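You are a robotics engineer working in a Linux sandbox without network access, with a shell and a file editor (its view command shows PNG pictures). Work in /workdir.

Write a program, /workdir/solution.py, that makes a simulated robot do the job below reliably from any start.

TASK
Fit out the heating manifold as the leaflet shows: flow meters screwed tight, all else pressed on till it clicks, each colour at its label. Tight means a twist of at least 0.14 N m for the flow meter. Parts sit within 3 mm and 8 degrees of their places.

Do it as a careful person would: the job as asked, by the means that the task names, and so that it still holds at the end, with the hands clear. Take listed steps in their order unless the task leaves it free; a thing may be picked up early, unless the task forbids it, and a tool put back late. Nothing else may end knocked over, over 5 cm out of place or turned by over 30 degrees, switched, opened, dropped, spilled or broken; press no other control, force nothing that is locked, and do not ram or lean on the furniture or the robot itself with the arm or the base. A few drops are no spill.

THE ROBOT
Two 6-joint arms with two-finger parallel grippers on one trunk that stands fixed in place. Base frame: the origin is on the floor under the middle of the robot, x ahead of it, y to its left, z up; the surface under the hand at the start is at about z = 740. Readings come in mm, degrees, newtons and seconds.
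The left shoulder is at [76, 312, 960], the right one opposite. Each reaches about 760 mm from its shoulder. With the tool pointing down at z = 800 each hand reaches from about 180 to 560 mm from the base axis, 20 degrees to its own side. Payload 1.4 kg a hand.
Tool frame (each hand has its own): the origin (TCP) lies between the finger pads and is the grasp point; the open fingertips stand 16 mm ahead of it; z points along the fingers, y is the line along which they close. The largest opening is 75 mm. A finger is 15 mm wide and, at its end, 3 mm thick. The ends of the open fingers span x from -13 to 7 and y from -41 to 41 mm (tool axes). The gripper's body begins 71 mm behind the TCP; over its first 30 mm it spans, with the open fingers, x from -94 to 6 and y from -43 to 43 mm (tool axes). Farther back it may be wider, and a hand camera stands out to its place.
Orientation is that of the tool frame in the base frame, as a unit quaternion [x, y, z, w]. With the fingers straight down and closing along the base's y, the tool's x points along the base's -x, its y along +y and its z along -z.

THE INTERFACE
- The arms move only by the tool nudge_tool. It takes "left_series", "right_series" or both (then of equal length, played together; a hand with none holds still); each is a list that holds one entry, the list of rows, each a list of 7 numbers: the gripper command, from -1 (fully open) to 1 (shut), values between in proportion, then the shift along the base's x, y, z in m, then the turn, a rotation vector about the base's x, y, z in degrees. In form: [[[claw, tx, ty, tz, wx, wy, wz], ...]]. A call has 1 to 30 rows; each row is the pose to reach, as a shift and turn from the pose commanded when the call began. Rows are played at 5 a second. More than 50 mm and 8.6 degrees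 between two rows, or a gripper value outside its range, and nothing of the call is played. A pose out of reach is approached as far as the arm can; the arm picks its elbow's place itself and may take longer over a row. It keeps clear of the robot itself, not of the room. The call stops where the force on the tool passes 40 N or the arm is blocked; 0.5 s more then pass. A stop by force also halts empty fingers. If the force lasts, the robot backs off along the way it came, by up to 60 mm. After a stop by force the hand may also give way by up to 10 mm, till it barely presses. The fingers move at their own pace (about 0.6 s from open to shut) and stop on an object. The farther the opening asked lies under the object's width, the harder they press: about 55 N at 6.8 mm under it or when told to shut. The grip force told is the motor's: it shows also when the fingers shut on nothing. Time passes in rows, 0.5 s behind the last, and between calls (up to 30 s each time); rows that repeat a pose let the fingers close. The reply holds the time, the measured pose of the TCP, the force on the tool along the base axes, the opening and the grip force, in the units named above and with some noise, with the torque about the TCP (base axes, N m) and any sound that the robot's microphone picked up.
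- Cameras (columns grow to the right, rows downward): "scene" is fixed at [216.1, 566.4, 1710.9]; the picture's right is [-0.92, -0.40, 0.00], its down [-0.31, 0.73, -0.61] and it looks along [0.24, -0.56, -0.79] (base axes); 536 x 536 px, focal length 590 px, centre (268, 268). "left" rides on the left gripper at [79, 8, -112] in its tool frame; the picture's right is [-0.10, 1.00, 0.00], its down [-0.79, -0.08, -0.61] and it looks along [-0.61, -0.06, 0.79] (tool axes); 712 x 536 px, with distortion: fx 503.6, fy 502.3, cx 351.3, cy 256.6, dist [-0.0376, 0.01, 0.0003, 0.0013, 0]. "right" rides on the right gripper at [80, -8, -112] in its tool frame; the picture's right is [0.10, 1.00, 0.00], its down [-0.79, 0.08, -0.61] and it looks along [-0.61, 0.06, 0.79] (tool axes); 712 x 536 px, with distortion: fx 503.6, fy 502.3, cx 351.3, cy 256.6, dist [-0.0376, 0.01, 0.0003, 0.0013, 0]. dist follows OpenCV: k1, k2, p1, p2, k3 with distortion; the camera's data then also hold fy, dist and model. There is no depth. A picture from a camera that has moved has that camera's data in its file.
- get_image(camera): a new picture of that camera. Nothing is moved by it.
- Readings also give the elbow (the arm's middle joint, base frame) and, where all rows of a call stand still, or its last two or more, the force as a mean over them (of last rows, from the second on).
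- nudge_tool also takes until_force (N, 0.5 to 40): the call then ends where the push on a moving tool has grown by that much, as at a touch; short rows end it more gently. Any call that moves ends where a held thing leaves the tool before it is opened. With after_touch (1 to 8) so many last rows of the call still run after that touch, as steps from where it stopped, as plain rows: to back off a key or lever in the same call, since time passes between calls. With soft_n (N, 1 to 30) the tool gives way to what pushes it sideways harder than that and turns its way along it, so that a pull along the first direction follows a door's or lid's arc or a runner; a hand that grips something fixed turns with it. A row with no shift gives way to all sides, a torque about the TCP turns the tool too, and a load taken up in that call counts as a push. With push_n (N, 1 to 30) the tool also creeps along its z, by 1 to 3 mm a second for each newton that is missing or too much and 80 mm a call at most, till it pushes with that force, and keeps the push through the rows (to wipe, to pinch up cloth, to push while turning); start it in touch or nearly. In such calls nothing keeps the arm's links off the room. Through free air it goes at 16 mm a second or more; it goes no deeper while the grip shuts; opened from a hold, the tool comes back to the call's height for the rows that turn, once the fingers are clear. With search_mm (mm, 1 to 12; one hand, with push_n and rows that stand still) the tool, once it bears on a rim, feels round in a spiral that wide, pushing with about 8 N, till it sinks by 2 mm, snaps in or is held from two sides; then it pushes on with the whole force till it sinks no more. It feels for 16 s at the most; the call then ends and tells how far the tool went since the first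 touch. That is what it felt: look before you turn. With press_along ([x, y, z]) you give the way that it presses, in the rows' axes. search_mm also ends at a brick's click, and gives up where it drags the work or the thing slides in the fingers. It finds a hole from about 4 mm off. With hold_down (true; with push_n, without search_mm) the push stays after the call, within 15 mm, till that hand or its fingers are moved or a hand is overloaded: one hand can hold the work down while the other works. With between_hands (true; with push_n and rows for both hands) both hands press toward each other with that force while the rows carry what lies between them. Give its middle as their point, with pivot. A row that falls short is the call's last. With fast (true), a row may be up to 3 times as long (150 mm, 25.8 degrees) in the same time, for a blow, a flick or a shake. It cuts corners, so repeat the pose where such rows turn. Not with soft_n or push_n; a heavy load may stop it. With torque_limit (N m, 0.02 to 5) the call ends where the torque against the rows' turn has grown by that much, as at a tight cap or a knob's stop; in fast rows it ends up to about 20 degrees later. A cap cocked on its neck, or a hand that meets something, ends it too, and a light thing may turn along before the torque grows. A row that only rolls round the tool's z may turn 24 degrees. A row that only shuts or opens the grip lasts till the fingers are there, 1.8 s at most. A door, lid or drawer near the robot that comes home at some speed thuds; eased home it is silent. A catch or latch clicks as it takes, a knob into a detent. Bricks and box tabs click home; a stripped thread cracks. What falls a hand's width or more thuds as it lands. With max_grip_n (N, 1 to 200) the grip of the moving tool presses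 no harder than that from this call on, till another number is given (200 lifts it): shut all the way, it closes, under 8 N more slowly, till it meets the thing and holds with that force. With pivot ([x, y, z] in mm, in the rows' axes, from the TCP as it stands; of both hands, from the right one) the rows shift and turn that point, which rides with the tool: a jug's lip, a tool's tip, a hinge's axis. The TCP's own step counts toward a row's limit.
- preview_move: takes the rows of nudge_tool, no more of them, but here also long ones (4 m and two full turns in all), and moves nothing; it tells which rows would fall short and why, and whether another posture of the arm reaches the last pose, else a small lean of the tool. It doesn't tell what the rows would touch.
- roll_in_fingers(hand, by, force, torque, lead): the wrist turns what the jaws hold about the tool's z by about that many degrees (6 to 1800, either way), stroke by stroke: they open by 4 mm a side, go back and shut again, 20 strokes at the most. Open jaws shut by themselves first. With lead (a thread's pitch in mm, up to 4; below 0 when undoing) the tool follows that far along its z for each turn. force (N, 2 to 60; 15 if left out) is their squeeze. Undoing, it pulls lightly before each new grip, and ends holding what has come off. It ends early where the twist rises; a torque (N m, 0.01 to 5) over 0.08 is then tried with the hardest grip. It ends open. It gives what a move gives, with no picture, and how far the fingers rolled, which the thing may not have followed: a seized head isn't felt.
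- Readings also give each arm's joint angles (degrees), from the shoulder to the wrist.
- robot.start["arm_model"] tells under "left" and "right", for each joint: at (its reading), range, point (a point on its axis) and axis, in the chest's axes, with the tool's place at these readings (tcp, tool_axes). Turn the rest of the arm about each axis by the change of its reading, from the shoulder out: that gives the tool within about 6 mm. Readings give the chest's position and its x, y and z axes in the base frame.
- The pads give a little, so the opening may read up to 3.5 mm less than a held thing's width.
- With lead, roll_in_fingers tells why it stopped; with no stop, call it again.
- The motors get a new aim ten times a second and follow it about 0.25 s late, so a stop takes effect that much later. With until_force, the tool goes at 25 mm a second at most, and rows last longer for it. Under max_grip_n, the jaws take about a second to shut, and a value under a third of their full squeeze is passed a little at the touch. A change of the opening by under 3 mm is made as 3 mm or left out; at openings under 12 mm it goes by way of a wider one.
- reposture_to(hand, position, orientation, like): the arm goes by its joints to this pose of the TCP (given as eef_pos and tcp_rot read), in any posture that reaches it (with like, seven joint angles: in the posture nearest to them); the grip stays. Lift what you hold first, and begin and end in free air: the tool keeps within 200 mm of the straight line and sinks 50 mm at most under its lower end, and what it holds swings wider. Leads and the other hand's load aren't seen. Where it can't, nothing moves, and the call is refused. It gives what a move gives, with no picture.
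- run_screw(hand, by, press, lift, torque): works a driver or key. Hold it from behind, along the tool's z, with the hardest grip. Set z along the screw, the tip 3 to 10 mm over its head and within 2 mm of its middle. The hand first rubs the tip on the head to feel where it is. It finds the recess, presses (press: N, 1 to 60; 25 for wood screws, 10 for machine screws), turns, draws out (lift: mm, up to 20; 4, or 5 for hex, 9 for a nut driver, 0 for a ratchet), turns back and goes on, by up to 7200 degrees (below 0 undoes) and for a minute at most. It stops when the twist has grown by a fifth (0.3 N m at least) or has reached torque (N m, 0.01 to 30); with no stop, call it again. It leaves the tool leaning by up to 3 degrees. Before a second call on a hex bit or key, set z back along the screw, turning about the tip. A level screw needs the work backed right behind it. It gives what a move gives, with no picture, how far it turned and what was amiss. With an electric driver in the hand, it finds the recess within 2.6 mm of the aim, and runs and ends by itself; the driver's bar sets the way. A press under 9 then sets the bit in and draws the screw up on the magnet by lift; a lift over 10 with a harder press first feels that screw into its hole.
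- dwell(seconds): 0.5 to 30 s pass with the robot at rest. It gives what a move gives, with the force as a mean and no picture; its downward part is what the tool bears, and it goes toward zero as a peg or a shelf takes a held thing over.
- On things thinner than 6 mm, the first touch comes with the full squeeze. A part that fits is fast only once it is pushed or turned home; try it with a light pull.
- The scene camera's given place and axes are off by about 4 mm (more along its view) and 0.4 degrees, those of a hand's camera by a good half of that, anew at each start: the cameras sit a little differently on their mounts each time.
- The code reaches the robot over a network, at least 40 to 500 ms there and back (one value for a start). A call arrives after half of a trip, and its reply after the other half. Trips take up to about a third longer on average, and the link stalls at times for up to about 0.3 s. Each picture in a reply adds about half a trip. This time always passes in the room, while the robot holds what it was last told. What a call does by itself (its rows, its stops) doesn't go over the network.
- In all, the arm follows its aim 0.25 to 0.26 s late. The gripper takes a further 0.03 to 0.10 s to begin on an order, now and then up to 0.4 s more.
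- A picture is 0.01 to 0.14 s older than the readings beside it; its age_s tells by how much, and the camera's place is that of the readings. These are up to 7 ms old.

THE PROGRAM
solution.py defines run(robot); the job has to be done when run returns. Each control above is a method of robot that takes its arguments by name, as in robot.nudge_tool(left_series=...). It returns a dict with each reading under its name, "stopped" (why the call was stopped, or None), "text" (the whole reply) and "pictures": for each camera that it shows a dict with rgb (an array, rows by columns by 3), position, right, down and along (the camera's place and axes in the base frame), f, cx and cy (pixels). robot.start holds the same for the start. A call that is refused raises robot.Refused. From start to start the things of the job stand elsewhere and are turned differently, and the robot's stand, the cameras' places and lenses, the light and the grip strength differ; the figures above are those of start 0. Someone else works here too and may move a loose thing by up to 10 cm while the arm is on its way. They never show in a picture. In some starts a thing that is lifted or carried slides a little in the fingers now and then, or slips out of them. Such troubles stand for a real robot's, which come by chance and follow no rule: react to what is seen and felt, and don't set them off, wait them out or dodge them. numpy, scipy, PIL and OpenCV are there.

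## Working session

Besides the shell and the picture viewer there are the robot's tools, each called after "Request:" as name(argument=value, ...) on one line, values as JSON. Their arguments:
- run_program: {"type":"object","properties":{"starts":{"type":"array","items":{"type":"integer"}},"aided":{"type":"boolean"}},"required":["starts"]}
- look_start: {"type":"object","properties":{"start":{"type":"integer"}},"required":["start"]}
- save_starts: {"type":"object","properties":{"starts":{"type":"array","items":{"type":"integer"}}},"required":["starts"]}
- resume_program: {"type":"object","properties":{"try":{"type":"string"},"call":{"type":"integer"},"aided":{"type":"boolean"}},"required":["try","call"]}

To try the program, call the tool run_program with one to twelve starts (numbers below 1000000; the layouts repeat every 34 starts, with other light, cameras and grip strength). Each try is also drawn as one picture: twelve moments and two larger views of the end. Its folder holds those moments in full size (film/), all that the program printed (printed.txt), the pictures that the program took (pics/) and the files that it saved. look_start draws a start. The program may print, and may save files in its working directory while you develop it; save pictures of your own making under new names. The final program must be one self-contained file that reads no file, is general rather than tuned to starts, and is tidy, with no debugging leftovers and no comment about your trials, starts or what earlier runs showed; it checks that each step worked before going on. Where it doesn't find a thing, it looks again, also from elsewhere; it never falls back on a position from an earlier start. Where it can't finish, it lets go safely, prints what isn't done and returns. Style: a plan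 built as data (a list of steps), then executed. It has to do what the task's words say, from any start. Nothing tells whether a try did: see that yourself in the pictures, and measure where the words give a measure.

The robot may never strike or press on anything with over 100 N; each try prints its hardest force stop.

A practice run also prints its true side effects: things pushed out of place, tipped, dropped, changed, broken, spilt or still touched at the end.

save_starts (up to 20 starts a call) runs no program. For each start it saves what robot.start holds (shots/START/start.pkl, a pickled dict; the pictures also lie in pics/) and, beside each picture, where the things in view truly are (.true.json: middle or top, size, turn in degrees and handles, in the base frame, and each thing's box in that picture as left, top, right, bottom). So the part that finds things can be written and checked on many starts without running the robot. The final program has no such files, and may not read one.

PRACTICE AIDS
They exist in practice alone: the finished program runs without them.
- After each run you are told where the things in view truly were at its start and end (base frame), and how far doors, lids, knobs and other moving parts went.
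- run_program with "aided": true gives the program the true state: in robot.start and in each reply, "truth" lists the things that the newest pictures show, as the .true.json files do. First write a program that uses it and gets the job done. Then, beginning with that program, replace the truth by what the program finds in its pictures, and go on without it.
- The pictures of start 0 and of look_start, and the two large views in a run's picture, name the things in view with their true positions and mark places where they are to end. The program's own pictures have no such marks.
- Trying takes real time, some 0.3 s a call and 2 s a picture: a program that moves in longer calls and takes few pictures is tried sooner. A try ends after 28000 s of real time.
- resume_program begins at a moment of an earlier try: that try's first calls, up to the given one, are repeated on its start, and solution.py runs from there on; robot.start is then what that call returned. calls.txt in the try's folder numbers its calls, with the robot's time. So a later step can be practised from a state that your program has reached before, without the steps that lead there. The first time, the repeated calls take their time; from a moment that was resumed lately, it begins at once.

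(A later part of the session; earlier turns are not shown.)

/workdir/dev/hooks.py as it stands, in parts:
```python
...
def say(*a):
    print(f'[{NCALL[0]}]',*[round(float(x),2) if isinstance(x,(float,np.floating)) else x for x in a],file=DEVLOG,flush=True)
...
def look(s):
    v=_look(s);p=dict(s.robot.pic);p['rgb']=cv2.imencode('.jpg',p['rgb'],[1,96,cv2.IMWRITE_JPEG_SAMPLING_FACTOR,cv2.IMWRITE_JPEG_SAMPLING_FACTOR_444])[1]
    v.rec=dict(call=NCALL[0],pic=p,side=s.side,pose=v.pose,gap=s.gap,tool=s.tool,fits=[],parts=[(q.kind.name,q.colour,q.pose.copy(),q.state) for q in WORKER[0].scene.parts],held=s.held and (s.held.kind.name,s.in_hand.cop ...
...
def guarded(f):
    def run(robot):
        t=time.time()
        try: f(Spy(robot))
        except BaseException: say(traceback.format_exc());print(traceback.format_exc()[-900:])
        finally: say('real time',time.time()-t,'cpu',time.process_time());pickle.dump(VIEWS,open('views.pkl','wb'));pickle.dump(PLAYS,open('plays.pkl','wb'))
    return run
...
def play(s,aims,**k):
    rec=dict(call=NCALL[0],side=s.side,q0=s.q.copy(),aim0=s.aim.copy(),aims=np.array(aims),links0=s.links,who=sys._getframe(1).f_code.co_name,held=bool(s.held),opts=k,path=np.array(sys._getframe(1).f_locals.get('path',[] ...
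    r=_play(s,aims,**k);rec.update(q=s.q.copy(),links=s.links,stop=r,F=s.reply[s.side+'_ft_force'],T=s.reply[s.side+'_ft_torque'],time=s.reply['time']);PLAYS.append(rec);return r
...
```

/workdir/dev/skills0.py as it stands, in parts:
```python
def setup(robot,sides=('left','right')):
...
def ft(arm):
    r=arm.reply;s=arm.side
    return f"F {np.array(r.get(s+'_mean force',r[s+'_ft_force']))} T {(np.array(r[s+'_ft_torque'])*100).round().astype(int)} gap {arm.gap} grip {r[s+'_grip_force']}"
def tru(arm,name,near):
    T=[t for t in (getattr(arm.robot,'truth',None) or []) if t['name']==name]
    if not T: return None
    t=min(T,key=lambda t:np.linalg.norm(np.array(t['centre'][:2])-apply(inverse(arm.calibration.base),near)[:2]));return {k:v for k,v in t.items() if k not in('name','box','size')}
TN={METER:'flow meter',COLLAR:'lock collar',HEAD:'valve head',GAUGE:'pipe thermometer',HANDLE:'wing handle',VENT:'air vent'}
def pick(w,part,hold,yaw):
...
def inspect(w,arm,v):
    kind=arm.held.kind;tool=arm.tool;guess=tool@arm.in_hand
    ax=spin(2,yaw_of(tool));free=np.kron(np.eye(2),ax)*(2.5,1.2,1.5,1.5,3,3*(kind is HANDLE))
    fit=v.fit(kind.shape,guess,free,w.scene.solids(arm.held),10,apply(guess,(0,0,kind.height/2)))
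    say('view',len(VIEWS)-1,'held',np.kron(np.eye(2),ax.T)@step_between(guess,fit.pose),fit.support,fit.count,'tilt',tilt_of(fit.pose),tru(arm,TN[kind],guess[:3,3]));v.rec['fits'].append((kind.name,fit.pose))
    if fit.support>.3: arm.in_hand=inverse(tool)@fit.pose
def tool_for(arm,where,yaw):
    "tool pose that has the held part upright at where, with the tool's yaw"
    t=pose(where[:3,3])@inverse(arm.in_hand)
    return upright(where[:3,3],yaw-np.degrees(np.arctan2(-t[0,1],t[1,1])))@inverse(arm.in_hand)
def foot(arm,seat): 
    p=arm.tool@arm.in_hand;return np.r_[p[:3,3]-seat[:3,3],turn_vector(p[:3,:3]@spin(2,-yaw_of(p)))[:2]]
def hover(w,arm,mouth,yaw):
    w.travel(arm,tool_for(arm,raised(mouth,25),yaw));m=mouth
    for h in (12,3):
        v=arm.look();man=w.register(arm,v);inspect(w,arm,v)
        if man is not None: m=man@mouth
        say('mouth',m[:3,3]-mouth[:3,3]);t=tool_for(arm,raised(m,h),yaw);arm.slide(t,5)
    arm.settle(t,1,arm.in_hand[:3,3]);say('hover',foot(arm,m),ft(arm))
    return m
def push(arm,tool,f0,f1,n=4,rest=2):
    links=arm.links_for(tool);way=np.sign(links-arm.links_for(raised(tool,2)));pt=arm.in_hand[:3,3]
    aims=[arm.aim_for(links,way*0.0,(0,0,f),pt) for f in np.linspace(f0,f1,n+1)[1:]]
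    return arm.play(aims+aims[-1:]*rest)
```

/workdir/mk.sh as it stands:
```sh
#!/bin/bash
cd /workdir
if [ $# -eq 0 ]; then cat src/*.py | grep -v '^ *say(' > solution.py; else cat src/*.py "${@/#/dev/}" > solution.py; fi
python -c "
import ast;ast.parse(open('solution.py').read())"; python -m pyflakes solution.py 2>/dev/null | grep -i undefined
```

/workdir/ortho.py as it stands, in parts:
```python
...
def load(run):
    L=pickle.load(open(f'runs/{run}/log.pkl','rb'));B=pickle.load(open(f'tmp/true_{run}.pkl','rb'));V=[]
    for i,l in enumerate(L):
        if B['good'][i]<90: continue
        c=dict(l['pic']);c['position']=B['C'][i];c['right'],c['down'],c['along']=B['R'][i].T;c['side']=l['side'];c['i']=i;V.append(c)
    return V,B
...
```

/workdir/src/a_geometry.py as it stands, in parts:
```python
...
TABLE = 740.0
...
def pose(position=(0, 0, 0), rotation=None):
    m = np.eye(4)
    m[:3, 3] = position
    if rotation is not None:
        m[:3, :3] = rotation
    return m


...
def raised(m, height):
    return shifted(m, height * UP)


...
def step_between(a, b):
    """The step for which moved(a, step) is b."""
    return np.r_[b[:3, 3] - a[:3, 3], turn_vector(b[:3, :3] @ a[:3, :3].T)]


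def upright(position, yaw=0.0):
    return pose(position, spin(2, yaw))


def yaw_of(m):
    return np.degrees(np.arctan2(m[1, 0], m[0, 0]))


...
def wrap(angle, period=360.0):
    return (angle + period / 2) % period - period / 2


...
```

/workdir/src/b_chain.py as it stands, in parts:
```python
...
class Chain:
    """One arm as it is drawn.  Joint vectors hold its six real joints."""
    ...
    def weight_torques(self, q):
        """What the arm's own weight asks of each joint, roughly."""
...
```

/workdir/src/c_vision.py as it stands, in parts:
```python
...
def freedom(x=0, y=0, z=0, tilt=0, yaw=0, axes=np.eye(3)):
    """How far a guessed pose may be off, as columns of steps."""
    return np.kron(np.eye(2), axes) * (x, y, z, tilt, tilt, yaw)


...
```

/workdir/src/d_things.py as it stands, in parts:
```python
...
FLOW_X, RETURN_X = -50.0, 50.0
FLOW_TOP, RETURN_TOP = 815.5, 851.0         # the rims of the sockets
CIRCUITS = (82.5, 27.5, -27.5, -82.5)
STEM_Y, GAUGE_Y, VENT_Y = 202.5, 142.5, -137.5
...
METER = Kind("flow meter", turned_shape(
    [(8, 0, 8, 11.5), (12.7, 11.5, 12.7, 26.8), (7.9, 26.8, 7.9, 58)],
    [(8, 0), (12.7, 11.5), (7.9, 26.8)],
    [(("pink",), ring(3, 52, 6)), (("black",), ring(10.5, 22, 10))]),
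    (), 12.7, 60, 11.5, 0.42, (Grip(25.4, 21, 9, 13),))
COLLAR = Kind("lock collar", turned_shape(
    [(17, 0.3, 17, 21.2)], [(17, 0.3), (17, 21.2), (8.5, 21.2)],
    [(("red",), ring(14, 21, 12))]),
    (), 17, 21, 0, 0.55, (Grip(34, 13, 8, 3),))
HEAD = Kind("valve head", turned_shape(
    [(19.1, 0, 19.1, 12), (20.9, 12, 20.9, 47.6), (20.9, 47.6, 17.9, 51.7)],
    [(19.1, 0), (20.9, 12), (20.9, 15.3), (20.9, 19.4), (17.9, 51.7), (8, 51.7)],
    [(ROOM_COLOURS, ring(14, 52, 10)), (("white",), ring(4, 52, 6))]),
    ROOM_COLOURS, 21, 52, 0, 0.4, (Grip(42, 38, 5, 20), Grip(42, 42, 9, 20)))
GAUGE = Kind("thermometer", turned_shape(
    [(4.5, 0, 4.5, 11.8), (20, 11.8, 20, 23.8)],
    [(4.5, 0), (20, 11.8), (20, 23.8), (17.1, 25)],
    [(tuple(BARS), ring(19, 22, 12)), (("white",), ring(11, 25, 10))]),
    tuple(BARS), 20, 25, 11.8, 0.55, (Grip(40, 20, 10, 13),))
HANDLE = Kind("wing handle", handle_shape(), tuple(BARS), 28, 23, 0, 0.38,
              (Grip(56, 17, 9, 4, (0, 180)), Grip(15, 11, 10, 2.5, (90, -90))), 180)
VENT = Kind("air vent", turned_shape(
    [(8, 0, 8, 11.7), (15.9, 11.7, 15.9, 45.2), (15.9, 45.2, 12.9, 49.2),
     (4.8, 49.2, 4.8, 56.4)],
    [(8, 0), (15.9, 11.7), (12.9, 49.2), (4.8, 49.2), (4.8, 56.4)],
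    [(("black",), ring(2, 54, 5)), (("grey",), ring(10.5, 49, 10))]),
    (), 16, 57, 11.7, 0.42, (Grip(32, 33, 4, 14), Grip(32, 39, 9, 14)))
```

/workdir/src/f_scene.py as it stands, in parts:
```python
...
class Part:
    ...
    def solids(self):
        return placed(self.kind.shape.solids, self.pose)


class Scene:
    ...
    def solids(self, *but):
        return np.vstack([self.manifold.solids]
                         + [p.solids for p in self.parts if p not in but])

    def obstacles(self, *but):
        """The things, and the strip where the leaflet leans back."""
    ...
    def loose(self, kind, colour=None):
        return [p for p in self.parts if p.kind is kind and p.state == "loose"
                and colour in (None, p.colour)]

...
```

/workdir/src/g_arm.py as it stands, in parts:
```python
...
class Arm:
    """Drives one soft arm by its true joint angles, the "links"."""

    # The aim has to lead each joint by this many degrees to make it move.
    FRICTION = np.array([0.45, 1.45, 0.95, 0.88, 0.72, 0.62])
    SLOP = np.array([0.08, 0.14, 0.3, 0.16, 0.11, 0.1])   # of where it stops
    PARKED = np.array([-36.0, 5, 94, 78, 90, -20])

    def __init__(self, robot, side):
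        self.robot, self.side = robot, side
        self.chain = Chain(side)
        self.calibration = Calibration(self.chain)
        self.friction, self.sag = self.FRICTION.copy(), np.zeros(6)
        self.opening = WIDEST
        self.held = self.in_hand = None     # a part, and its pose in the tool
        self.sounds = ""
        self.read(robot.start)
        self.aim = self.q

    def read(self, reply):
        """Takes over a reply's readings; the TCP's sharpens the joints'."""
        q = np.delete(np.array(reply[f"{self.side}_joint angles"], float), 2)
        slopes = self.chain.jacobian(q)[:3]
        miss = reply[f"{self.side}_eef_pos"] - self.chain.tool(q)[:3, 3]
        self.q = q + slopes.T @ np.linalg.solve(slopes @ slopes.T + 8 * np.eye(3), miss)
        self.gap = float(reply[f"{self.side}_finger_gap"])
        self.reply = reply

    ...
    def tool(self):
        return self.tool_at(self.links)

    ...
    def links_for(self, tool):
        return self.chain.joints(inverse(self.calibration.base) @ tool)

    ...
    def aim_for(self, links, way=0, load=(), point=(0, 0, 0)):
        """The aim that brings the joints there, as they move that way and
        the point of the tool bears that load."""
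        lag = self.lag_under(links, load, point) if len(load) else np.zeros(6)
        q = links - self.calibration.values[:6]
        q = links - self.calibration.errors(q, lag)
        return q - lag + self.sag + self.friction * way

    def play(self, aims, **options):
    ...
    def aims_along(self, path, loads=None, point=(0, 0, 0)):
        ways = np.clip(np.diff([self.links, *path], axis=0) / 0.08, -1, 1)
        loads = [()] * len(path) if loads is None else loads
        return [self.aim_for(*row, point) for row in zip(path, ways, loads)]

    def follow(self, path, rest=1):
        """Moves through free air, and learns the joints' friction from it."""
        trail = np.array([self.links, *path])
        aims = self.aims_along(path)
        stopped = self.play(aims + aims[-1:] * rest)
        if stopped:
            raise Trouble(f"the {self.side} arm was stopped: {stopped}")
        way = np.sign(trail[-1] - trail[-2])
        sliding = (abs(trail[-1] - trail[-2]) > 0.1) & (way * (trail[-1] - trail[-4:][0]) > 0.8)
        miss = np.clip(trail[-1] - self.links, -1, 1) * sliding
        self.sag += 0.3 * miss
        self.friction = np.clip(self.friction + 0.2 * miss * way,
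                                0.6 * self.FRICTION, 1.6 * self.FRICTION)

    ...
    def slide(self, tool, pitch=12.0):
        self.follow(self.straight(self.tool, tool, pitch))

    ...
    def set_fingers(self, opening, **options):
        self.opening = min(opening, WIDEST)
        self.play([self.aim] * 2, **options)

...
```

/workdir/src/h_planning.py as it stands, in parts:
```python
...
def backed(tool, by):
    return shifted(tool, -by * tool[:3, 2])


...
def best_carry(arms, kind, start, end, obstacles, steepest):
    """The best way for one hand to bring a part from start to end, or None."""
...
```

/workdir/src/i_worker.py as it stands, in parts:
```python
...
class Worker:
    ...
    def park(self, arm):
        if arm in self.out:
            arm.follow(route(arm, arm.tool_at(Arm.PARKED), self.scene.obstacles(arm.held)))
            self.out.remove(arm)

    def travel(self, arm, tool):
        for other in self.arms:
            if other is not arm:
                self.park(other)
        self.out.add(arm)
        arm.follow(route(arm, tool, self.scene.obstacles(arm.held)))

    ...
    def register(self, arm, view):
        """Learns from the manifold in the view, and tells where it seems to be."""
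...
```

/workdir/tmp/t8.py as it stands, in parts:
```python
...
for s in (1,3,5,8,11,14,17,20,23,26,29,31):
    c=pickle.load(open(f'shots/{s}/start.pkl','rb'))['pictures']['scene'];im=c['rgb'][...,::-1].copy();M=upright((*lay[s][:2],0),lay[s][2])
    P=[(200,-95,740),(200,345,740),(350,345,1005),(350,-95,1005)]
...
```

```bash
cd /workdir && cat > dev/plays.py <<'E'
from common import *
P=pickle.load(open(f'/workdir/runs/{sys.argv[1]}/plays.pkl','rb'));a,b=map(int,sys.argv[2:4])
np.set_printoptions(formatter={'float':lambda x:f'{x:5.2f}'})
for r in P:
    if a<=r['call']<=b:
        c=Chain(r['side'])
        print(r['call'],r['who'][:6].ljust(6),'dq',r['q']-r['q0'] if abs(r['q']-r['q0']).max()<9 else np.clip(r['q']-r['q0'],-9,9),'lag',r['aims'][-1]-r['q'],'tau',c.weight_torques(r['q'])[1:4],'q3',round(r['q'][2]),'miss',(r['path'][-1]-r['links']) if len(r['path']) else '')
E
python dev/plays.py 012_start0 0 45
```

```text
0 follow dq [-7.90 -2.09  2.44 -4.17 -0.70  7.50] lag [-0.34 -0.96  0.63 -0.60 -0.56  0.72] tau [ 6.00  5.31  0.01] q3 94 miss [-0.06  0.44 -0.30  0.25  0.04  0.16]
1 follow dq [ 9.00  9.00 -9.00 -9.00  4.67  9.00] lag [ 0.01  1.38 -1.51 -0.62  0.45  0.71] tau [10.43  5.70  0.42] q3 64 miss [-0.43  0.00 -0.62  0.23 -0.20  0.15]
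3 follow dq [ 9.00  9.00 -9.00  3.73  9.00  9.00] lag [ 0.27  1.31 -1.04  0.75  0.82  1.06] tau [11.71  5.66  0.40] q3 51 miss [ 0.19 -0.06  0.18 -0.11  0.14  0.44]
5 follow dq [-9.00 -4.91  8.28 -4.12 -9.00 -9.00] lag [-0.28 -1.93  1.09 -0.87 -0.86 -0.96] tau [11.20  5.70  0.40] q3 59 miss [ 0.04 -0.59  0.22 -0.14 -0.21 -0.47]
7 follow dq [ 9.00  0.34 -2.99 -4.01  9.00  9.00] lag [ 0.36  0.46 -1.42 -0.66  1.01  0.90] tau [11.35  5.80  0.53] q3 56 miss [ 0.20  0.04 -0.33  0.08  0.36  0.10]
9 follow dq [ 7.50  3.02  9.00 -9.00  9.00  9.00] lag [ 0.30  1.42  0.67 -1.06  1.09  0.69] tau [11.94  6.05  0.75] q3 66 miss [ 0.01  0.14 -0.29 -0.38  0.20 -0.17]
11 follow dq [-9.00 -9.00  9.00  9.00  9.00  9.00] lag [-0.15 -1.52  0.74  1.02  0.75  0.73] tau [ 9.96  5.77  0.50] q3 83 miss [ 0.17  0.13 -0.08  0.25 -0.25 -0.04]
13 follow dq [-5.15  3.36  1.54 -9.00 -9.00 -9.00] lag [-0.28  1.32  0.66 -0.85 -0.82 -1.07] tau [10.51  5.88  0.69] q3 84 miss [-0.08 -0.04 -0.12 -0.00 -0.09 -0.35]
15 follow dq [-9.00 -9.00  9.00  9.00  9.00  9.00] lag [-0.51 -0.59  0.84  0.75  0.72  0.58] tau [ 2.81  5.64  0.32] q3 125 miss [-0.30  1.05  0.07 -0.16 -0.09 -0.15]
17 follow dq [-4.09  9.00 -9.00 -3.80 -0.10 -0.20] lag [-0.30  0.96 -1.44 -0.29 -0.20 -0.49] tau [ 5.96  5.58  0.30] q3 109 miss [ 0.08 -0.53 -0.15  0.62 -0.11 -0.06]
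19 follow dq [ 1.76  9.00 -9.00  5.58  0.02  0.10] lag [ 0.18  1.17 -1.53  1.09 -0.30 -0.39] tau [ 9.15  5.62  0.31] q3 81 miss [-0.12 -0.04 -0.17  0.22 -0.16 -0.16]
21 follow dq [ 5.10 -9.00  9.00 -9.00 -0.10  0.00] lag [ 0.17  1.03  0.63 -0.74 -0.03 -0.30] tau [ 6.80  4.85  0.43] q3 125 miss [ 0.34 -0.16 -0.15 -0.19 -0.05 -0.17]
23 follow dq [ 0.44  6.85 -0.55 -6.68  0.08  0.00] lag [ 0.35  0.97 -1.17 -0.91 -0.07 -0.27] tau [ 7.45  4.51  0.44] q3 124 miss [ 0.09 -0.24  0.30 -0.28 -0.09 -0.04]
25 follow dq [-0.12  4.98 -0.73 -4.71 -0.09 -0.00] lag [ 0.11  0.97 -1.06 -0.84 -0.22 -0.29] tau [ 7.89  4.25  0.45] q3 123 miss [ 0.13 -0.11  0.42 -0.06 -0.04 -0.05]
26 settle dq [-0.19 -0.05 -0.02  0.40 -0.81  0.00] lag [ 0.05 -0.09 -0.33  1.21 -0.26 -0.12] tau [ 7.88  4.25  0.44] q3 123 miss 
27 settle dq [-0.03 -0.03 -0.01  0.55  0.41 -0.60] lag [-0.06 -0.05 -0.38  0.98  0.69 -0.56] tau [ 7.87  4.24  0.43] q3 123 miss 
28 set_fi dq [ 0.02  0.07 -0.03  0.19  0.19 -0.10] lag [-0.08 -0.12 -0.35  0.79  0.50 -0.46] tau [ 7.87  4.24  0.42] q3 123 miss 
29 pick   dq [-0.00  0.01 -0.04  0.07 -0.00  0.00] lag [-0.08 -0.13 -0.31  0.72  0.50 -0.46] tau [ 7.87  4.24  0.42] q3 123 miss 
30 follow dq [ 0.24 -5.83 -2.92  7.90  0.28  0.90] lag [ 0.14 -1.47 -1.08  0.77  0.60  0.49] tau [ 7.59  4.77  0.44] q3 120 miss [ 0.11 -0.29  0.39 -0.17  0.03 -0.17]
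32 follow dq [ 9.00  9.00 -9.00  9.00  9.00  9.00] lag [ 0.11  1.80 -2.07  1.44  0.89  0.93] tau [12.55  5.62  0.30] q3 50 miss [-0.22  0.85 -0.83  0.61  0.09  0.30]
34 follow dq [-0.79  0.98  2.27 -2.72 -0.90  0.30] lag [-0.33  1.06  1.03 -1.09 -0.64  0.25] tau [12.62  5.61  0.29] q3 52 miss [ 0.03 -0.36  0.38 -0.34  0.06 -0.17]
36 follow dq [-0.01 -0.01  2.08 -1.91  0.00 -0.80] lag [-0.19 -0.97  1.00 -1.41 -0.09 -0.45] tau [12.61  5.60  0.29] q3 54 miss [-0.03 -0.23  0.16 -0.51  0.06  0.47]
37 settle dq [ 0.06 -0.06  0.01 -0.91  0.38  0.71] lag [-0.02 -1.35 -0.40 -0.63  0.68  0.58] tau [12.62  5.62  0.31] q3 54 miss 
38 settle dq [-0.06 -0.06  0.08  1.11 -0.68 -0.11] lag [-0.02 -1.41 -0.43  0.59 -0.47 -0.00] tau [12.59  5.59  0.29] q3 54 miss 
39 settle dq [-0.01  0.01 -0.09 -1.00  0.10 -0.80] lag [-0.08 -1.53 -0.26 -0.89  0.02 -0.56] tau [12.62  5.62  0.31] q3 54 miss 
40 settle dq [ 0.06  0.07  0.08  0.59  0.38  0.60] lag [-0.09  0.09 -0.43  0.90  0.67  0.75] tau [12.61  5.60  0.29] q3 54 miss 
41 settle dq [-0.00 -0.07 -0.05  0.05  0.23  1.09] lag [-0.01 -1.41 -0.30 -0.15  0.63  0.51] tau [12.60  5.60  0.30] q3 54 miss 
43 follow dq [-0.03  0.39  1.05 -1.46 -0.62 -1.39] lag [-0.03  1.65  0.51 -0.95 -0.53 -0.59] tau [12.63  5.59  0.29] q3 55 miss [ 0.02  0.26 -0.43  0.23  0.20  0.32]
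44 follow dq [ 0.03  0.02  0.02  0.01  0.19  0.30] lag [-0.02  1.76  1.16 -1.64  1.02  0.96] tau [12.63  5.59  0.29] q3 55 miss [ 0.01  0.38  0.24 -0.62  0.18  0.15]
45 main   dq [-0.64 -2.01  3.82 -5.57 -6.59 -9.00] lag [-0.30  0.10  1.88 -0.65 -0.60 -1.08] tau [12.49  5.64  0.36] q3 59 miss [ 0.05 -0.05  0.15 -0.30  0.19 -0.36]
```

```bash
cd /workdir && python - <<'E'
s=open('src/g_arm.py').read()
s=s.replace("""    # The aim has to lead each joint by this many degrees to make it move.
    FRICTION = np.array([0.45, 1.45, 0.95, 0.88, 0.72, 0.62])
""","""    # The aim has to lead each joint by this many degrees to make it move,
    # and by more for each N m of weight that the joint bears.
    FRICTION = np.array([0.27, 0.35, 0.4, 0.65, 0.58, 0.52])
    LOAD_FRICTION = np.array([0, 0.1, 0.1, 0.3, 0.1, 0])
""")
s=s.replace("self.friction, self.sag = self.FRICTION.copy(), np.zeros(6)","self.friction, self.sag = np.ones(6), np.array([0, 0, -0.25, 0, 0, 0])")
s=s.replace("""        return q - lag + self.sag + self.friction * way
""","""        drag = self.FRICTION + self.LOAD_FRICTION * abs(self.chain.weight_torques(q))
        return q - lag + self.sag + self.friction * drag * way
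""")
s=s.replace("def follow(self, path, rest=1):","def follow(self, path, rest=2):")
s=s.replace("""        self.sag += 0.3 * miss
        self.friction = np.clip(self.friction + 0.2 * miss * way,
                                0.6 * self.FRICTION, 1.6 * self.FRICTION)""","""        self.sag += 0.2 * miss
        self.friction = np.clip(self.friction + 0.15 * miss * way, 0.7, 1.3)""")
open('src/g_arm.py','w').write(s)
E
cat >> dev/skills0.py <<'E'
import os
START=int(os.getcwd().split('start')[-1]) if 'start' in os.getcwd() else -1
def release(w,arm,where,width):
    part=arm.held;arm.play([arm.aim_for(arm.links)]*2);arm.set_fingers(width+9);say('open',foot(arm,where),ft(arm));arm.held=None;part.pose=where
    arm.slide(backed(arm.tool,25),6);arm.slide(backed(arm.tool,35),10);v=arm.look();w.register(arm,v)
    fit=v.fit(part.kind.shape,where,freedom(2,2,4,2,10*(part.kind is HANDLE)),w.scene.solids(part),10);v.rec['fits'].append((part.kind.name,fit.pose))
    say('view',len(VIEWS)-1,'released',step_between(where,fit.pose),fit.support,tru(arm,TN[part.kind],where[:3,3]))
def stage(w,part,spot,arms):
    c=best_carry(arms,part.kind,part.pose,spot,w.scene.obstacles(part),60);arm=c.hold.arm;say('stage',c.hold.grip,c.hold.lean,c.pick_yaw,c.place_yaw,c.worth)
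    pick(w,part,c.hold,c.pick_yaw);w.travel(arm,tool_for(arm,raised(spot,15),c.place_yaw));inspect(w,arm,arm.look())
    for h in (4,-2,-6): arm.slide(tool_for(arm,raised(spot,h),c.place_yaw),3);say('down',h,foot(arm,spot),ft(arm))
    p=arm.tool@arm.in_hand;release(w,arm,upright((*p[:2,3],TABLE),yaw_of(p)),c.hold.grip.width);part.state='loose'
def mount(w,part,seat,travel,arms,forces=(5,10,15,20,25,30,35)):
    c=best_carry(arms,part.kind,part.pose,seat,w.scene.obstacles(part),50);arm=c.hold.arm;say('mount',part,c.hold.grip,c.hold.lean,c.pick_yaw,c.place_yaw,c.worth)
    pick(w,part,c.hold,c.pick_yaw);yaw=c.place_yaw
    if part.kind is HANDLE: p=tool_for(arm,seat,yaw)@arm.in_hand;yaw+=wrap(yaw_of(seat)-yaw_of(p),180)
    m=hover(w,arm,raised(seat,travel),yaw);inspect(w,arm,arm.look())
    for d in np.linspace(0,travel+3,4)[1:]:
        arm.slide(tool_for(arm,raised(m,-d),yaw),3);say('down',d,foot(arm,m),ft(arm))
    inspect(w,arm,arm.look());f0=3
    for f in forces:
        z=foot(arm,m)[2];st=push(arm,tool_for(arm,raised(m,z-.5),yaw),f0,f,2);f0=f;say('push',f,foot(arm,m),ft(arm),st)
        if st or 'click' in arm.sounds: break
    inspect(w,arm,arm.look());z=foot(arm,m)[2];push(arm,tool_for(arm,raised(m,z),yaw),f,0,4);say('eased',foot(arm,m),ft(arm));inspect(w,arm,arm.look())
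    release(w,arm,seat,c.hold.grip.width);part.state='fast'
E
cat > dev/exp5.py <<'E'

def meter(w):
    arm=w.left;part=min(w.scene.loose(METER),key=lambda p:p.pose[0,3]);seat=pose((FLOW_X,CIRCUITS[0],FLOW_TOP-11.5))
    c=best_carry([arm],METER,part.pose,seat,w.scene.obstacles(part),40);c.hold.lean=20
    pick(w,part,c.hold,c.pick_yaw)
    m=hover(w,arm,raised(seat,11.5),10)
    arm.slide(tool_for(arm,raised(m,-8),10),3);say('down',foot(arm,m),ft(arm))
    yaw=10;z0=foot(arm,m)[2];turned=0;home=arm.in_hand.copy()
    for stroke,grip in enumerate([10]*12+[14,18,24,30,40]):
        z=z0-min(5,turned/200)
        if stroke: 
            arm.set_fingers(36);arm.follow([arm.links_for(tool_for(arm,raised(m,z-1),y)) for y in np.arange(yaw+10,11,10)]);yaw=10;say('back',foot(arm,m));arm.set_fingers(0,max_grip_n=grip);say('shut',foot(arm,m),ft(arm))
        for k in range(1 if stroke<8 else 4 if stroke<12 else 2):
            A=np.arange(5,101 if stroke<8 else 26,5);path=[arm.links_for(tool_for(arm,raised(m,z),yaw-a)) for a in A];yaw-=A[-1];turned+=A[-1]
            aims=arm.aims_along(path,[(0,0,2)]*len(path),arm.in_hand[:3,3]);st=arm.play(aims+aims[-1:]*2);say('turn',turned,wrap(yaw_of(arm.tool)-180-yaw),foot(arm,m),ft(arm),st)
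        arm.look();say(tru(arm,'flow meter',seat[:3,3]))
    release(w,arm,seat,25);part.state='fast';return seat
def main(robot):
    say(os.getcwd());k=START//34
    w=setup(robot,[('left','right'),('right',),('left','right'),('left','right')][k])
    if k==0:
        meter(w);part=min(w.scene.loose(COLLAR),key=lambda p:p.pose[0,3]);mount(w,part,pose((FLOW_X,CIRCUITS[0],FLOW_TOP)),49,[w.right])
    if k==1:
        for col in ('orange','green'): mount(w,w.scene.loose(HEAD,col)[0],pose((RETURN_X,CIRCUITS[w.scene.rooms.index(col)],838)),13,[w.right])
    if k==2:
        mount(w,w.scene.loose(GAUGE,'red')[0],pose((FLOW_X,GAUGE_Y,FLOW_TOP-11.8)),11.8,[w.left])
        part=min(w.scene.loose(VENT),key=lambda p:p.pose[0,3]);stage(w,part,pose((-185,70,TABLE)),[w.left]);mount(w,part,pose((FLOW_X,VENT_Y,FLOW_TOP-11.7)),11.7,[w.right])
    if k==3:
        part=w.scene.loose(HANDLE,'red')[0];stage(w,part,upright((-185,70,TABLE),10),[w.right]);mount(w,part,pose((FLOW_X,STEM_Y,FLOW_TOP-10.5)),12,[w.left])
    for arm in w.arms: w.park(arm)
run=guarded(main)
E
./mk.sh hooks.py skills0.py exp5.py; grep -n "cwd\|/tmp\|/workdir" runs/009_start0/dev.txt | head -3
```

```text
(no output)
```

```bash
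cd /workdir && python - <<'E'
import pickle
T={s:[round(x) for k in('left','right') for x in pickle.load(open(f'shots/{s}/start.pkl','rb'))[k+'_eef_pos'][:2]] for s in range(34)}
s=open('dev/skills0.py').read()
s=s.replace("import os\nSTART=int(os.getcwd().split('start')[-1]) if 'start' in os.getcwd() else -1\n","")
open('dev/skills0.py','w').write(s)
open('dev/hooks.py','a').write(f"STARTS={T}\ndef which(robot): return min(STARTS,key=lambda s:np.linalg.norm(np.r_[robot.start['left_eef_pos'][:2],robot.start['right_eef_pos'][:2]]-STARTS[s]))\n")
s=open('dev/exp5.py').read()
s=s.replace("say(os.getcwd());k=START//34","k=which(robot)%4")
open('dev/exp5.py','w').write(s)
E
./mk.sh hooks.py skills0.py exp5.py
```

```text
(no output)
```

Request:
run_program(starts=[0,1,2,3], aided=true)

```text
start 0: the program ran to its end; ended at 445 s after 214 calls; force stops 0; side effects: none; picture: runs/013_start0/film.png
truly, at the start (base frame, mm): flow meter middle [422.0, 259.0, 777.0], turned -80.0 degrees; flow meter middle [483.0, 270.0, 777.0], turned -80.0 degrees; flow meter middle [544.0, 280.0, 777.0], turned -80.0 degrees; flow meter middle [606.0, 291.0, 777.0], turned -80.0 degrees; lock collar middle [400.0, -180.0, 750.0], turned -90.0 degrees; lock collar middle [424.0, -331.0, 750.0], turned -72.0 degrees; lock collar middle [683.0, -230.0, 750.0], turned -86.0 degrees; lock collar middle [538.0, -306.0, 750.0], turned -100.0 degrees; valve head middle [583.0, -385.0, 766.0], turned -91.0 degrees; valve head middle [334.0, -349.0, 766.0], turned -51.0 degrees; valve head middle [752.0, -348.0, 766.0], turned -75.0 degrees; valve head middle [515.0, -382.0, 766.0], turned -92.0 degrees; pipe thermometer middle [412.0, 319.0, 759.0], turned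 -80.0 degrees; pipe thermometer middle [473.0, 329.0, 759.0], turned -80.0 degrees; wing handle middle [464.0, -430.0, 752.0], turned -82.0 degrees; wing handle middle [513.0, -481.0, 752.0], turned -79.0 degrees
truly, at the end (base frame, mm): flow meter middle [354.0, 40.0, 752.0], turned -114.0 degrees; flow meter middle [483.0, 270.0, 777.0], turned -80.0 degrees; flow meter middle [544.0, 280.0, 777.0], turned -80.0 degrees; flow meter middle [605.0, 291.0, 777.0], turned -80.0 degrees; lock collar middle [485.0, 5.0, 824.0], turned -72.0 degrees; lock collar middle [424.0, -331.0, 750.0], turned -72.0 degrees; lock collar middle [683.0, -230.0, 750.0], turned -86.0 degrees; lock collar middle [538.0, -306.0, 750.0], turned -100.0 degrees; valve head middle [583.0, -385.0, 766.0], turned -91.0 degrees; valve head middle [334.0, -349.0, 766.0], turned -51.0 degrees; valve head middle [752.0, -348.0, 766.0], turned -75.0 degrees; valve head middle [515.0, -382.0, 766.0], turned -92.0 degrees; pipe thermometer middle [473.0, 329.0, 759.0], turned -80.0 degrees; wing handle middle [464.0, -430.0, 752.0], turned -82.0 degrees; wing handle middle [513.0, -481.0, 752.0], turned -79.0 degrees; air vent middle [534.0, 340.0, 775.0], turned -80.0 degrees

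start 1: the program ran to its end; ended at 181 s after 105 calls; force stops 0; side effects: none; picture: runs/013_start1/film.png
truly, at the start (base frame, mm): flow meter middle [393.0, 236.0, 777.0], turned -85.0 degrees; flow meter middle [455.0, 242.0, 777.0], turned -85.0 degrees; flow meter middle [516.0, 248.0, 777.0], turned -85.0 degrees; flow meter middle [578.0, 253.0, 777.0], turned -85.0 degrees; lock collar middle [292.0, -206.0, 750.0], turned -122.0 degrees; lock collar middle [500.0, -304.0, 750.0], turned -64.0 degrees; lock collar middle [586.0, -301.0, 750.0], turned -104.0 degrees; lock collar middle [641.0, -330.0, 750.0], turned -93.0 degrees; valve head middle [574.0, -386.0, 766.0], turned -78.0 degrees; valve head middle [378.0, -403.0, 766.0], turned -102.0 degrees; valve head middle [688.0, -400.0, 766.0], turned -60.0 degrees; valve head middle [496.0, -374.0, 766.0], turned -66.0 degrees; pipe thermometer middle [387.0, 296.0, 759.0], turned -85.0 degrees; pipe thermometer middle [449.0, 302.0, 759.0], turned -85.0 degrees; wing handle middle [471.0, -465.0, 752.0], turned -79.0 degrees; wing handle middle [574.0, -483.0, 752.0], turned -123.0 degrees
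truly, at the end (base frame, mm): flow meter middle [393.0, 236.0, 777.0], turned -85.0 degrees; flow meter middle [455.0, 242.0, 777.0], turned -85.0 degrees; flow meter middle [516.0, 248.0, 777.0], turned -85.0 degrees; flow meter middle [578.0, 253.0, 777.0], turned -85.0 degrees; lock collar middle [500.0, -304.0, 750.0], turned -64.0 degrees; lock collar middle [586.0, -301.0, 750.0], turned -104.0 degrees; lock collar middle [641.0, -330.0, 750.0], turned -93.0 degrees; valve head middle [585.0, 5.0, 869.0], turned -40.0 degrees; valve head middle [378.0, -403.0, 766.0], turned -102.0 degrees; valve head middle [688.0, -400.0, 766.0], turned -60.0 degrees; valve head middle [585.0, -160.0, 864.0], turned -41.0 degrees; pipe thermometer middle [387.0, 296.0, 759.0], turned -85.0 degrees; pipe thermometer middle [449.0, 302.0, 759.0], turned -85.0 degrees; wing handle middle [471.0, -465.0, 752.0], turned -79.0 degrees; wing handle middle [574.0, -483.0, 752.0], turned -123.0 degrees; air vent middle [511.0, 307.0, 775.0], turned -85.0 degrees

start 2: the program ran to its end; ended at 173 s after 83 calls; force stops 0; side effects: none; picture: runs/013_start2/film.png
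truly, at the start (base frame, mm): flow meter middle [377.0, 252.0, 777.0], turned -84.0 degrees; flow meter middle [439.0, 259.0, 777.0], turned -84.0 degrees; flow meter middle [500.0, 266.0, 777.0], turned -84.0 degrees; flow meter middle [562.0, 273.0, 777.0], turned -84.0 degrees; lock collar middle [315.0, -196.0, 750.0], turned -87.0 degrees; lock collar middle [493.0, -316.0, 750.0], turned -84.0 degrees; lock collar middle [558.0, -288.0, 750.0], turned -111.0 degrees; lock collar middle [658.0, -349.0, 750.0], turned -91.0 degrees; valve head middle [572.0, -374.0, 766.0], turned -72.0 degrees; valve head middle [373.0, -260.0, 766.0], turned -85.0 degrees; valve head middle [735.0, -393.0, 766.0], turned -102.0 degrees; valve head middle [414.0, -370.0, 766.0], turned -112.0 degrees; pipe thermometer middle [370.0, 311.0, 759.0], turned -84.0 degrees; pipe thermometer middle [432.0, 318.0, 759.0], turned -84.0 degrees; wing handle middle [487.0, -397.0, 752.0], turned -99.0 degrees; wing handle middle [602.0, -468.0, 752.0], turned -127.0 degrees
truly, at the end (base frame, mm): flow meter middle [377.0, 252.0, 777.0], turned -84.0 degrees; flow meter middle [439.0, 259.0, 777.0], turned -84.0 degrees; flow meter middle [500.0, 266.0, 777.0], turned -84.0 degrees; flow meter middle [562.0, 273.0, 777.0], turned -84.0 degrees; lock collar middle [315.0, -196.0, 750.0], turned -87.0 degrees; lock collar middle [493.0, -316.0, 750.0], turned -84.0 degrees; lock collar middle [558.0, -288.0, 750.0], turned -111.0 degrees; lock collar middle [658.0, -349.0, 750.0], turned -91.0 degrees; valve head middle [572.0, -374.0, 766.0], turned -72.0 degrees; valve head middle [373.0, -260.0, 766.0], turned -85.0 degrees; valve head middle [735.0, -393.0, 766.0], turned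 -102.0 degrees; valve head middle [414.0, -370.0, 766.0], turned -112.0 degrees; pipe thermometer middle [542.0, -5.0, 752.0], turned -178.0 degrees; pipe thermometer middle [432.0, 319.0, 759.0], turned -84.0 degrees; wing handle middle [487.0, -397.0, 752.0], turned -99.0 degrees; wing handle middle [602.0, -468.0, 752.0], turned -127.0 degrees
bot))
         ~^^^^^^^^^^^^
  File "solution.py", line 1425, in main
    mount(w,w.scene.loose(GAUGE,'red')[0],pose((FLOW_X,GAUGE_Y,FLOW_TOP-11.8)),11.8,[w.left])
    ~~~~~^^^^^^^^^^^^^^^^^^^^^^^^^^^^^^^^^^^^^^^^^^^^^^^^^^^^^^^^^^^^^^^^^^^^^^^^^^^^^^^^^^^^
  File "solution.py", line 1399, in mount
    release(w,arm,seat,c.hold.grip.width);part.state='fast'
    ~~~~~~~^^^^^^^^^^^^^^^^^^^^^^^^^^^^^^
  File "solution.py", line 1379, in release
    arm.slide(backed(arm.tool,25),6);arm.slide(backed(arm.tool,35),10);v=arm.look();w.register(arm,v)
    ~~~~~~~~~^^^^^^^^^^^^^^^^^^^^^^^
  File "solution.py", line 1037, in slide
    self.follow(self.straight(self.tool, tool, pitch))
                ~~~~~~~~~~~~~^^^^^^^^^^^^^^^^^^^^^^^^
  File "solution.py", line 1033, in straight
    raise Trouble(f"the {self.side} arm cannot reach that far")
<run_path>.Trouble: the left arm cannot reach that far

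start 3: the program ran to its end; ended at 90 s after 48 calls; force stops 0; side effects: none; picture: runs/013_start3/film.png
truly, at the start (base frame, mm): flow meter middle [343.0, 224.0, 777.0], turned -73.0 degrees; flow meter middle [402.0, 241.0, 777.0], turned -73.0 degrees; flow meter middle [462.0, 259.0, 777.0], turned -73.0 degrees; flow meter middle [521.0, 277.0, 777.0], turned -73.0 degrees; lock collar middle [344.0, -223.0, 750.0], turned -90.0 degrees; lock collar middle [449.0, -305.0, 750.0], turned -82.0 degrees; lock collar middle [547.0, -298.0, 750.0], turned -78.0 degrees; lock collar middle [715.0, -264.0, 750.0], turned -101.0 degrees; valve head middle [562.0, -397.0, 766.0], turned -81.0 degrees; valve head middle [417.0, -398.0, 766.0], turned -109.0 degrees; valve head middle [703.0, -358.0, 766.0], turned -87.0 degrees; valve head middle [488.0, -367.0, 766.0], turned -77.0 degrees; pipe thermometer middle [326.0, 281.0, 759.0], turned -73.0 degrees; pipe thermometer middle [385.0, 299.0, 759.0], turned -73.0 degrees; wing handle middle [501.0, -478.0, 752.0], turned -79.0 degrees; wing handle middle [614.0, -465.0, 752.0], turned -73.0 degrees
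truly, at the end (base frame, mm): flow meter middle [343.0, 224.0, 777.0], turned -73.0 degrees; flow meter middle [402.0, 241.0, 777.0], turned -73.0 degrees; flow meter middle [462.0, 259.0, 777.0], turned -73.0 degrees; flow meter middle [521.0, 277.0, 777.0], turned -73.0 degrees; lock collar middle [344.0, -223.0, 750.0], turned -90.0 degrees; lock collar middle [449.0, -305.0, 750.0], turned -82.0 degrees; lock collar middle [547.0, -298.0, 750.0], turned -78.0 degrees; lock collar middle [715.0, -264.0, 750.0], turned -101.0 degrees; valve head middle [562.0, -397.0, 766.0], turned -81.0 degrees; valve head middle [417.0, -398.0, 766.0], turned -109.0 degrees; valve head middle [703.0, -358.0, 766.0], turned -87.0 degrees; valve head middle [488.0, -367.0, 766.0], turned -77.0 degrees; pipe thermometer middle [326.0, 281.0, 759.0], turned -73.0 degrees; pipe thermometer middle [385.0, 299.0, 759.0], turned -73.0 degrees; wing handle middle [501.0, -478.0, 752.0], turned -79.0 degrees; wing handle middle [614.0, -465.0, 752.0], turned -73.0 degrees
Traceback (most recent call last):
  File "solution.py", line 1307, in run
    try: f(Spy(robot))
         ~^^^^^^^^^^^^
  File "solution.py", line 1428, in main
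    part=w.scene.loose(HANDLE,'red')[0];stage(w,part,upright((-185,70,TABLE),10),[w.right]);mount(w,part,pose((FLOW_X,STEM_Y,FLOW_TOP-10.5)),12,[w.left])
         ~~~~~~~~~~~~~~~~~~~~~~~~~~~^^^
IndexError: list index out of range
```

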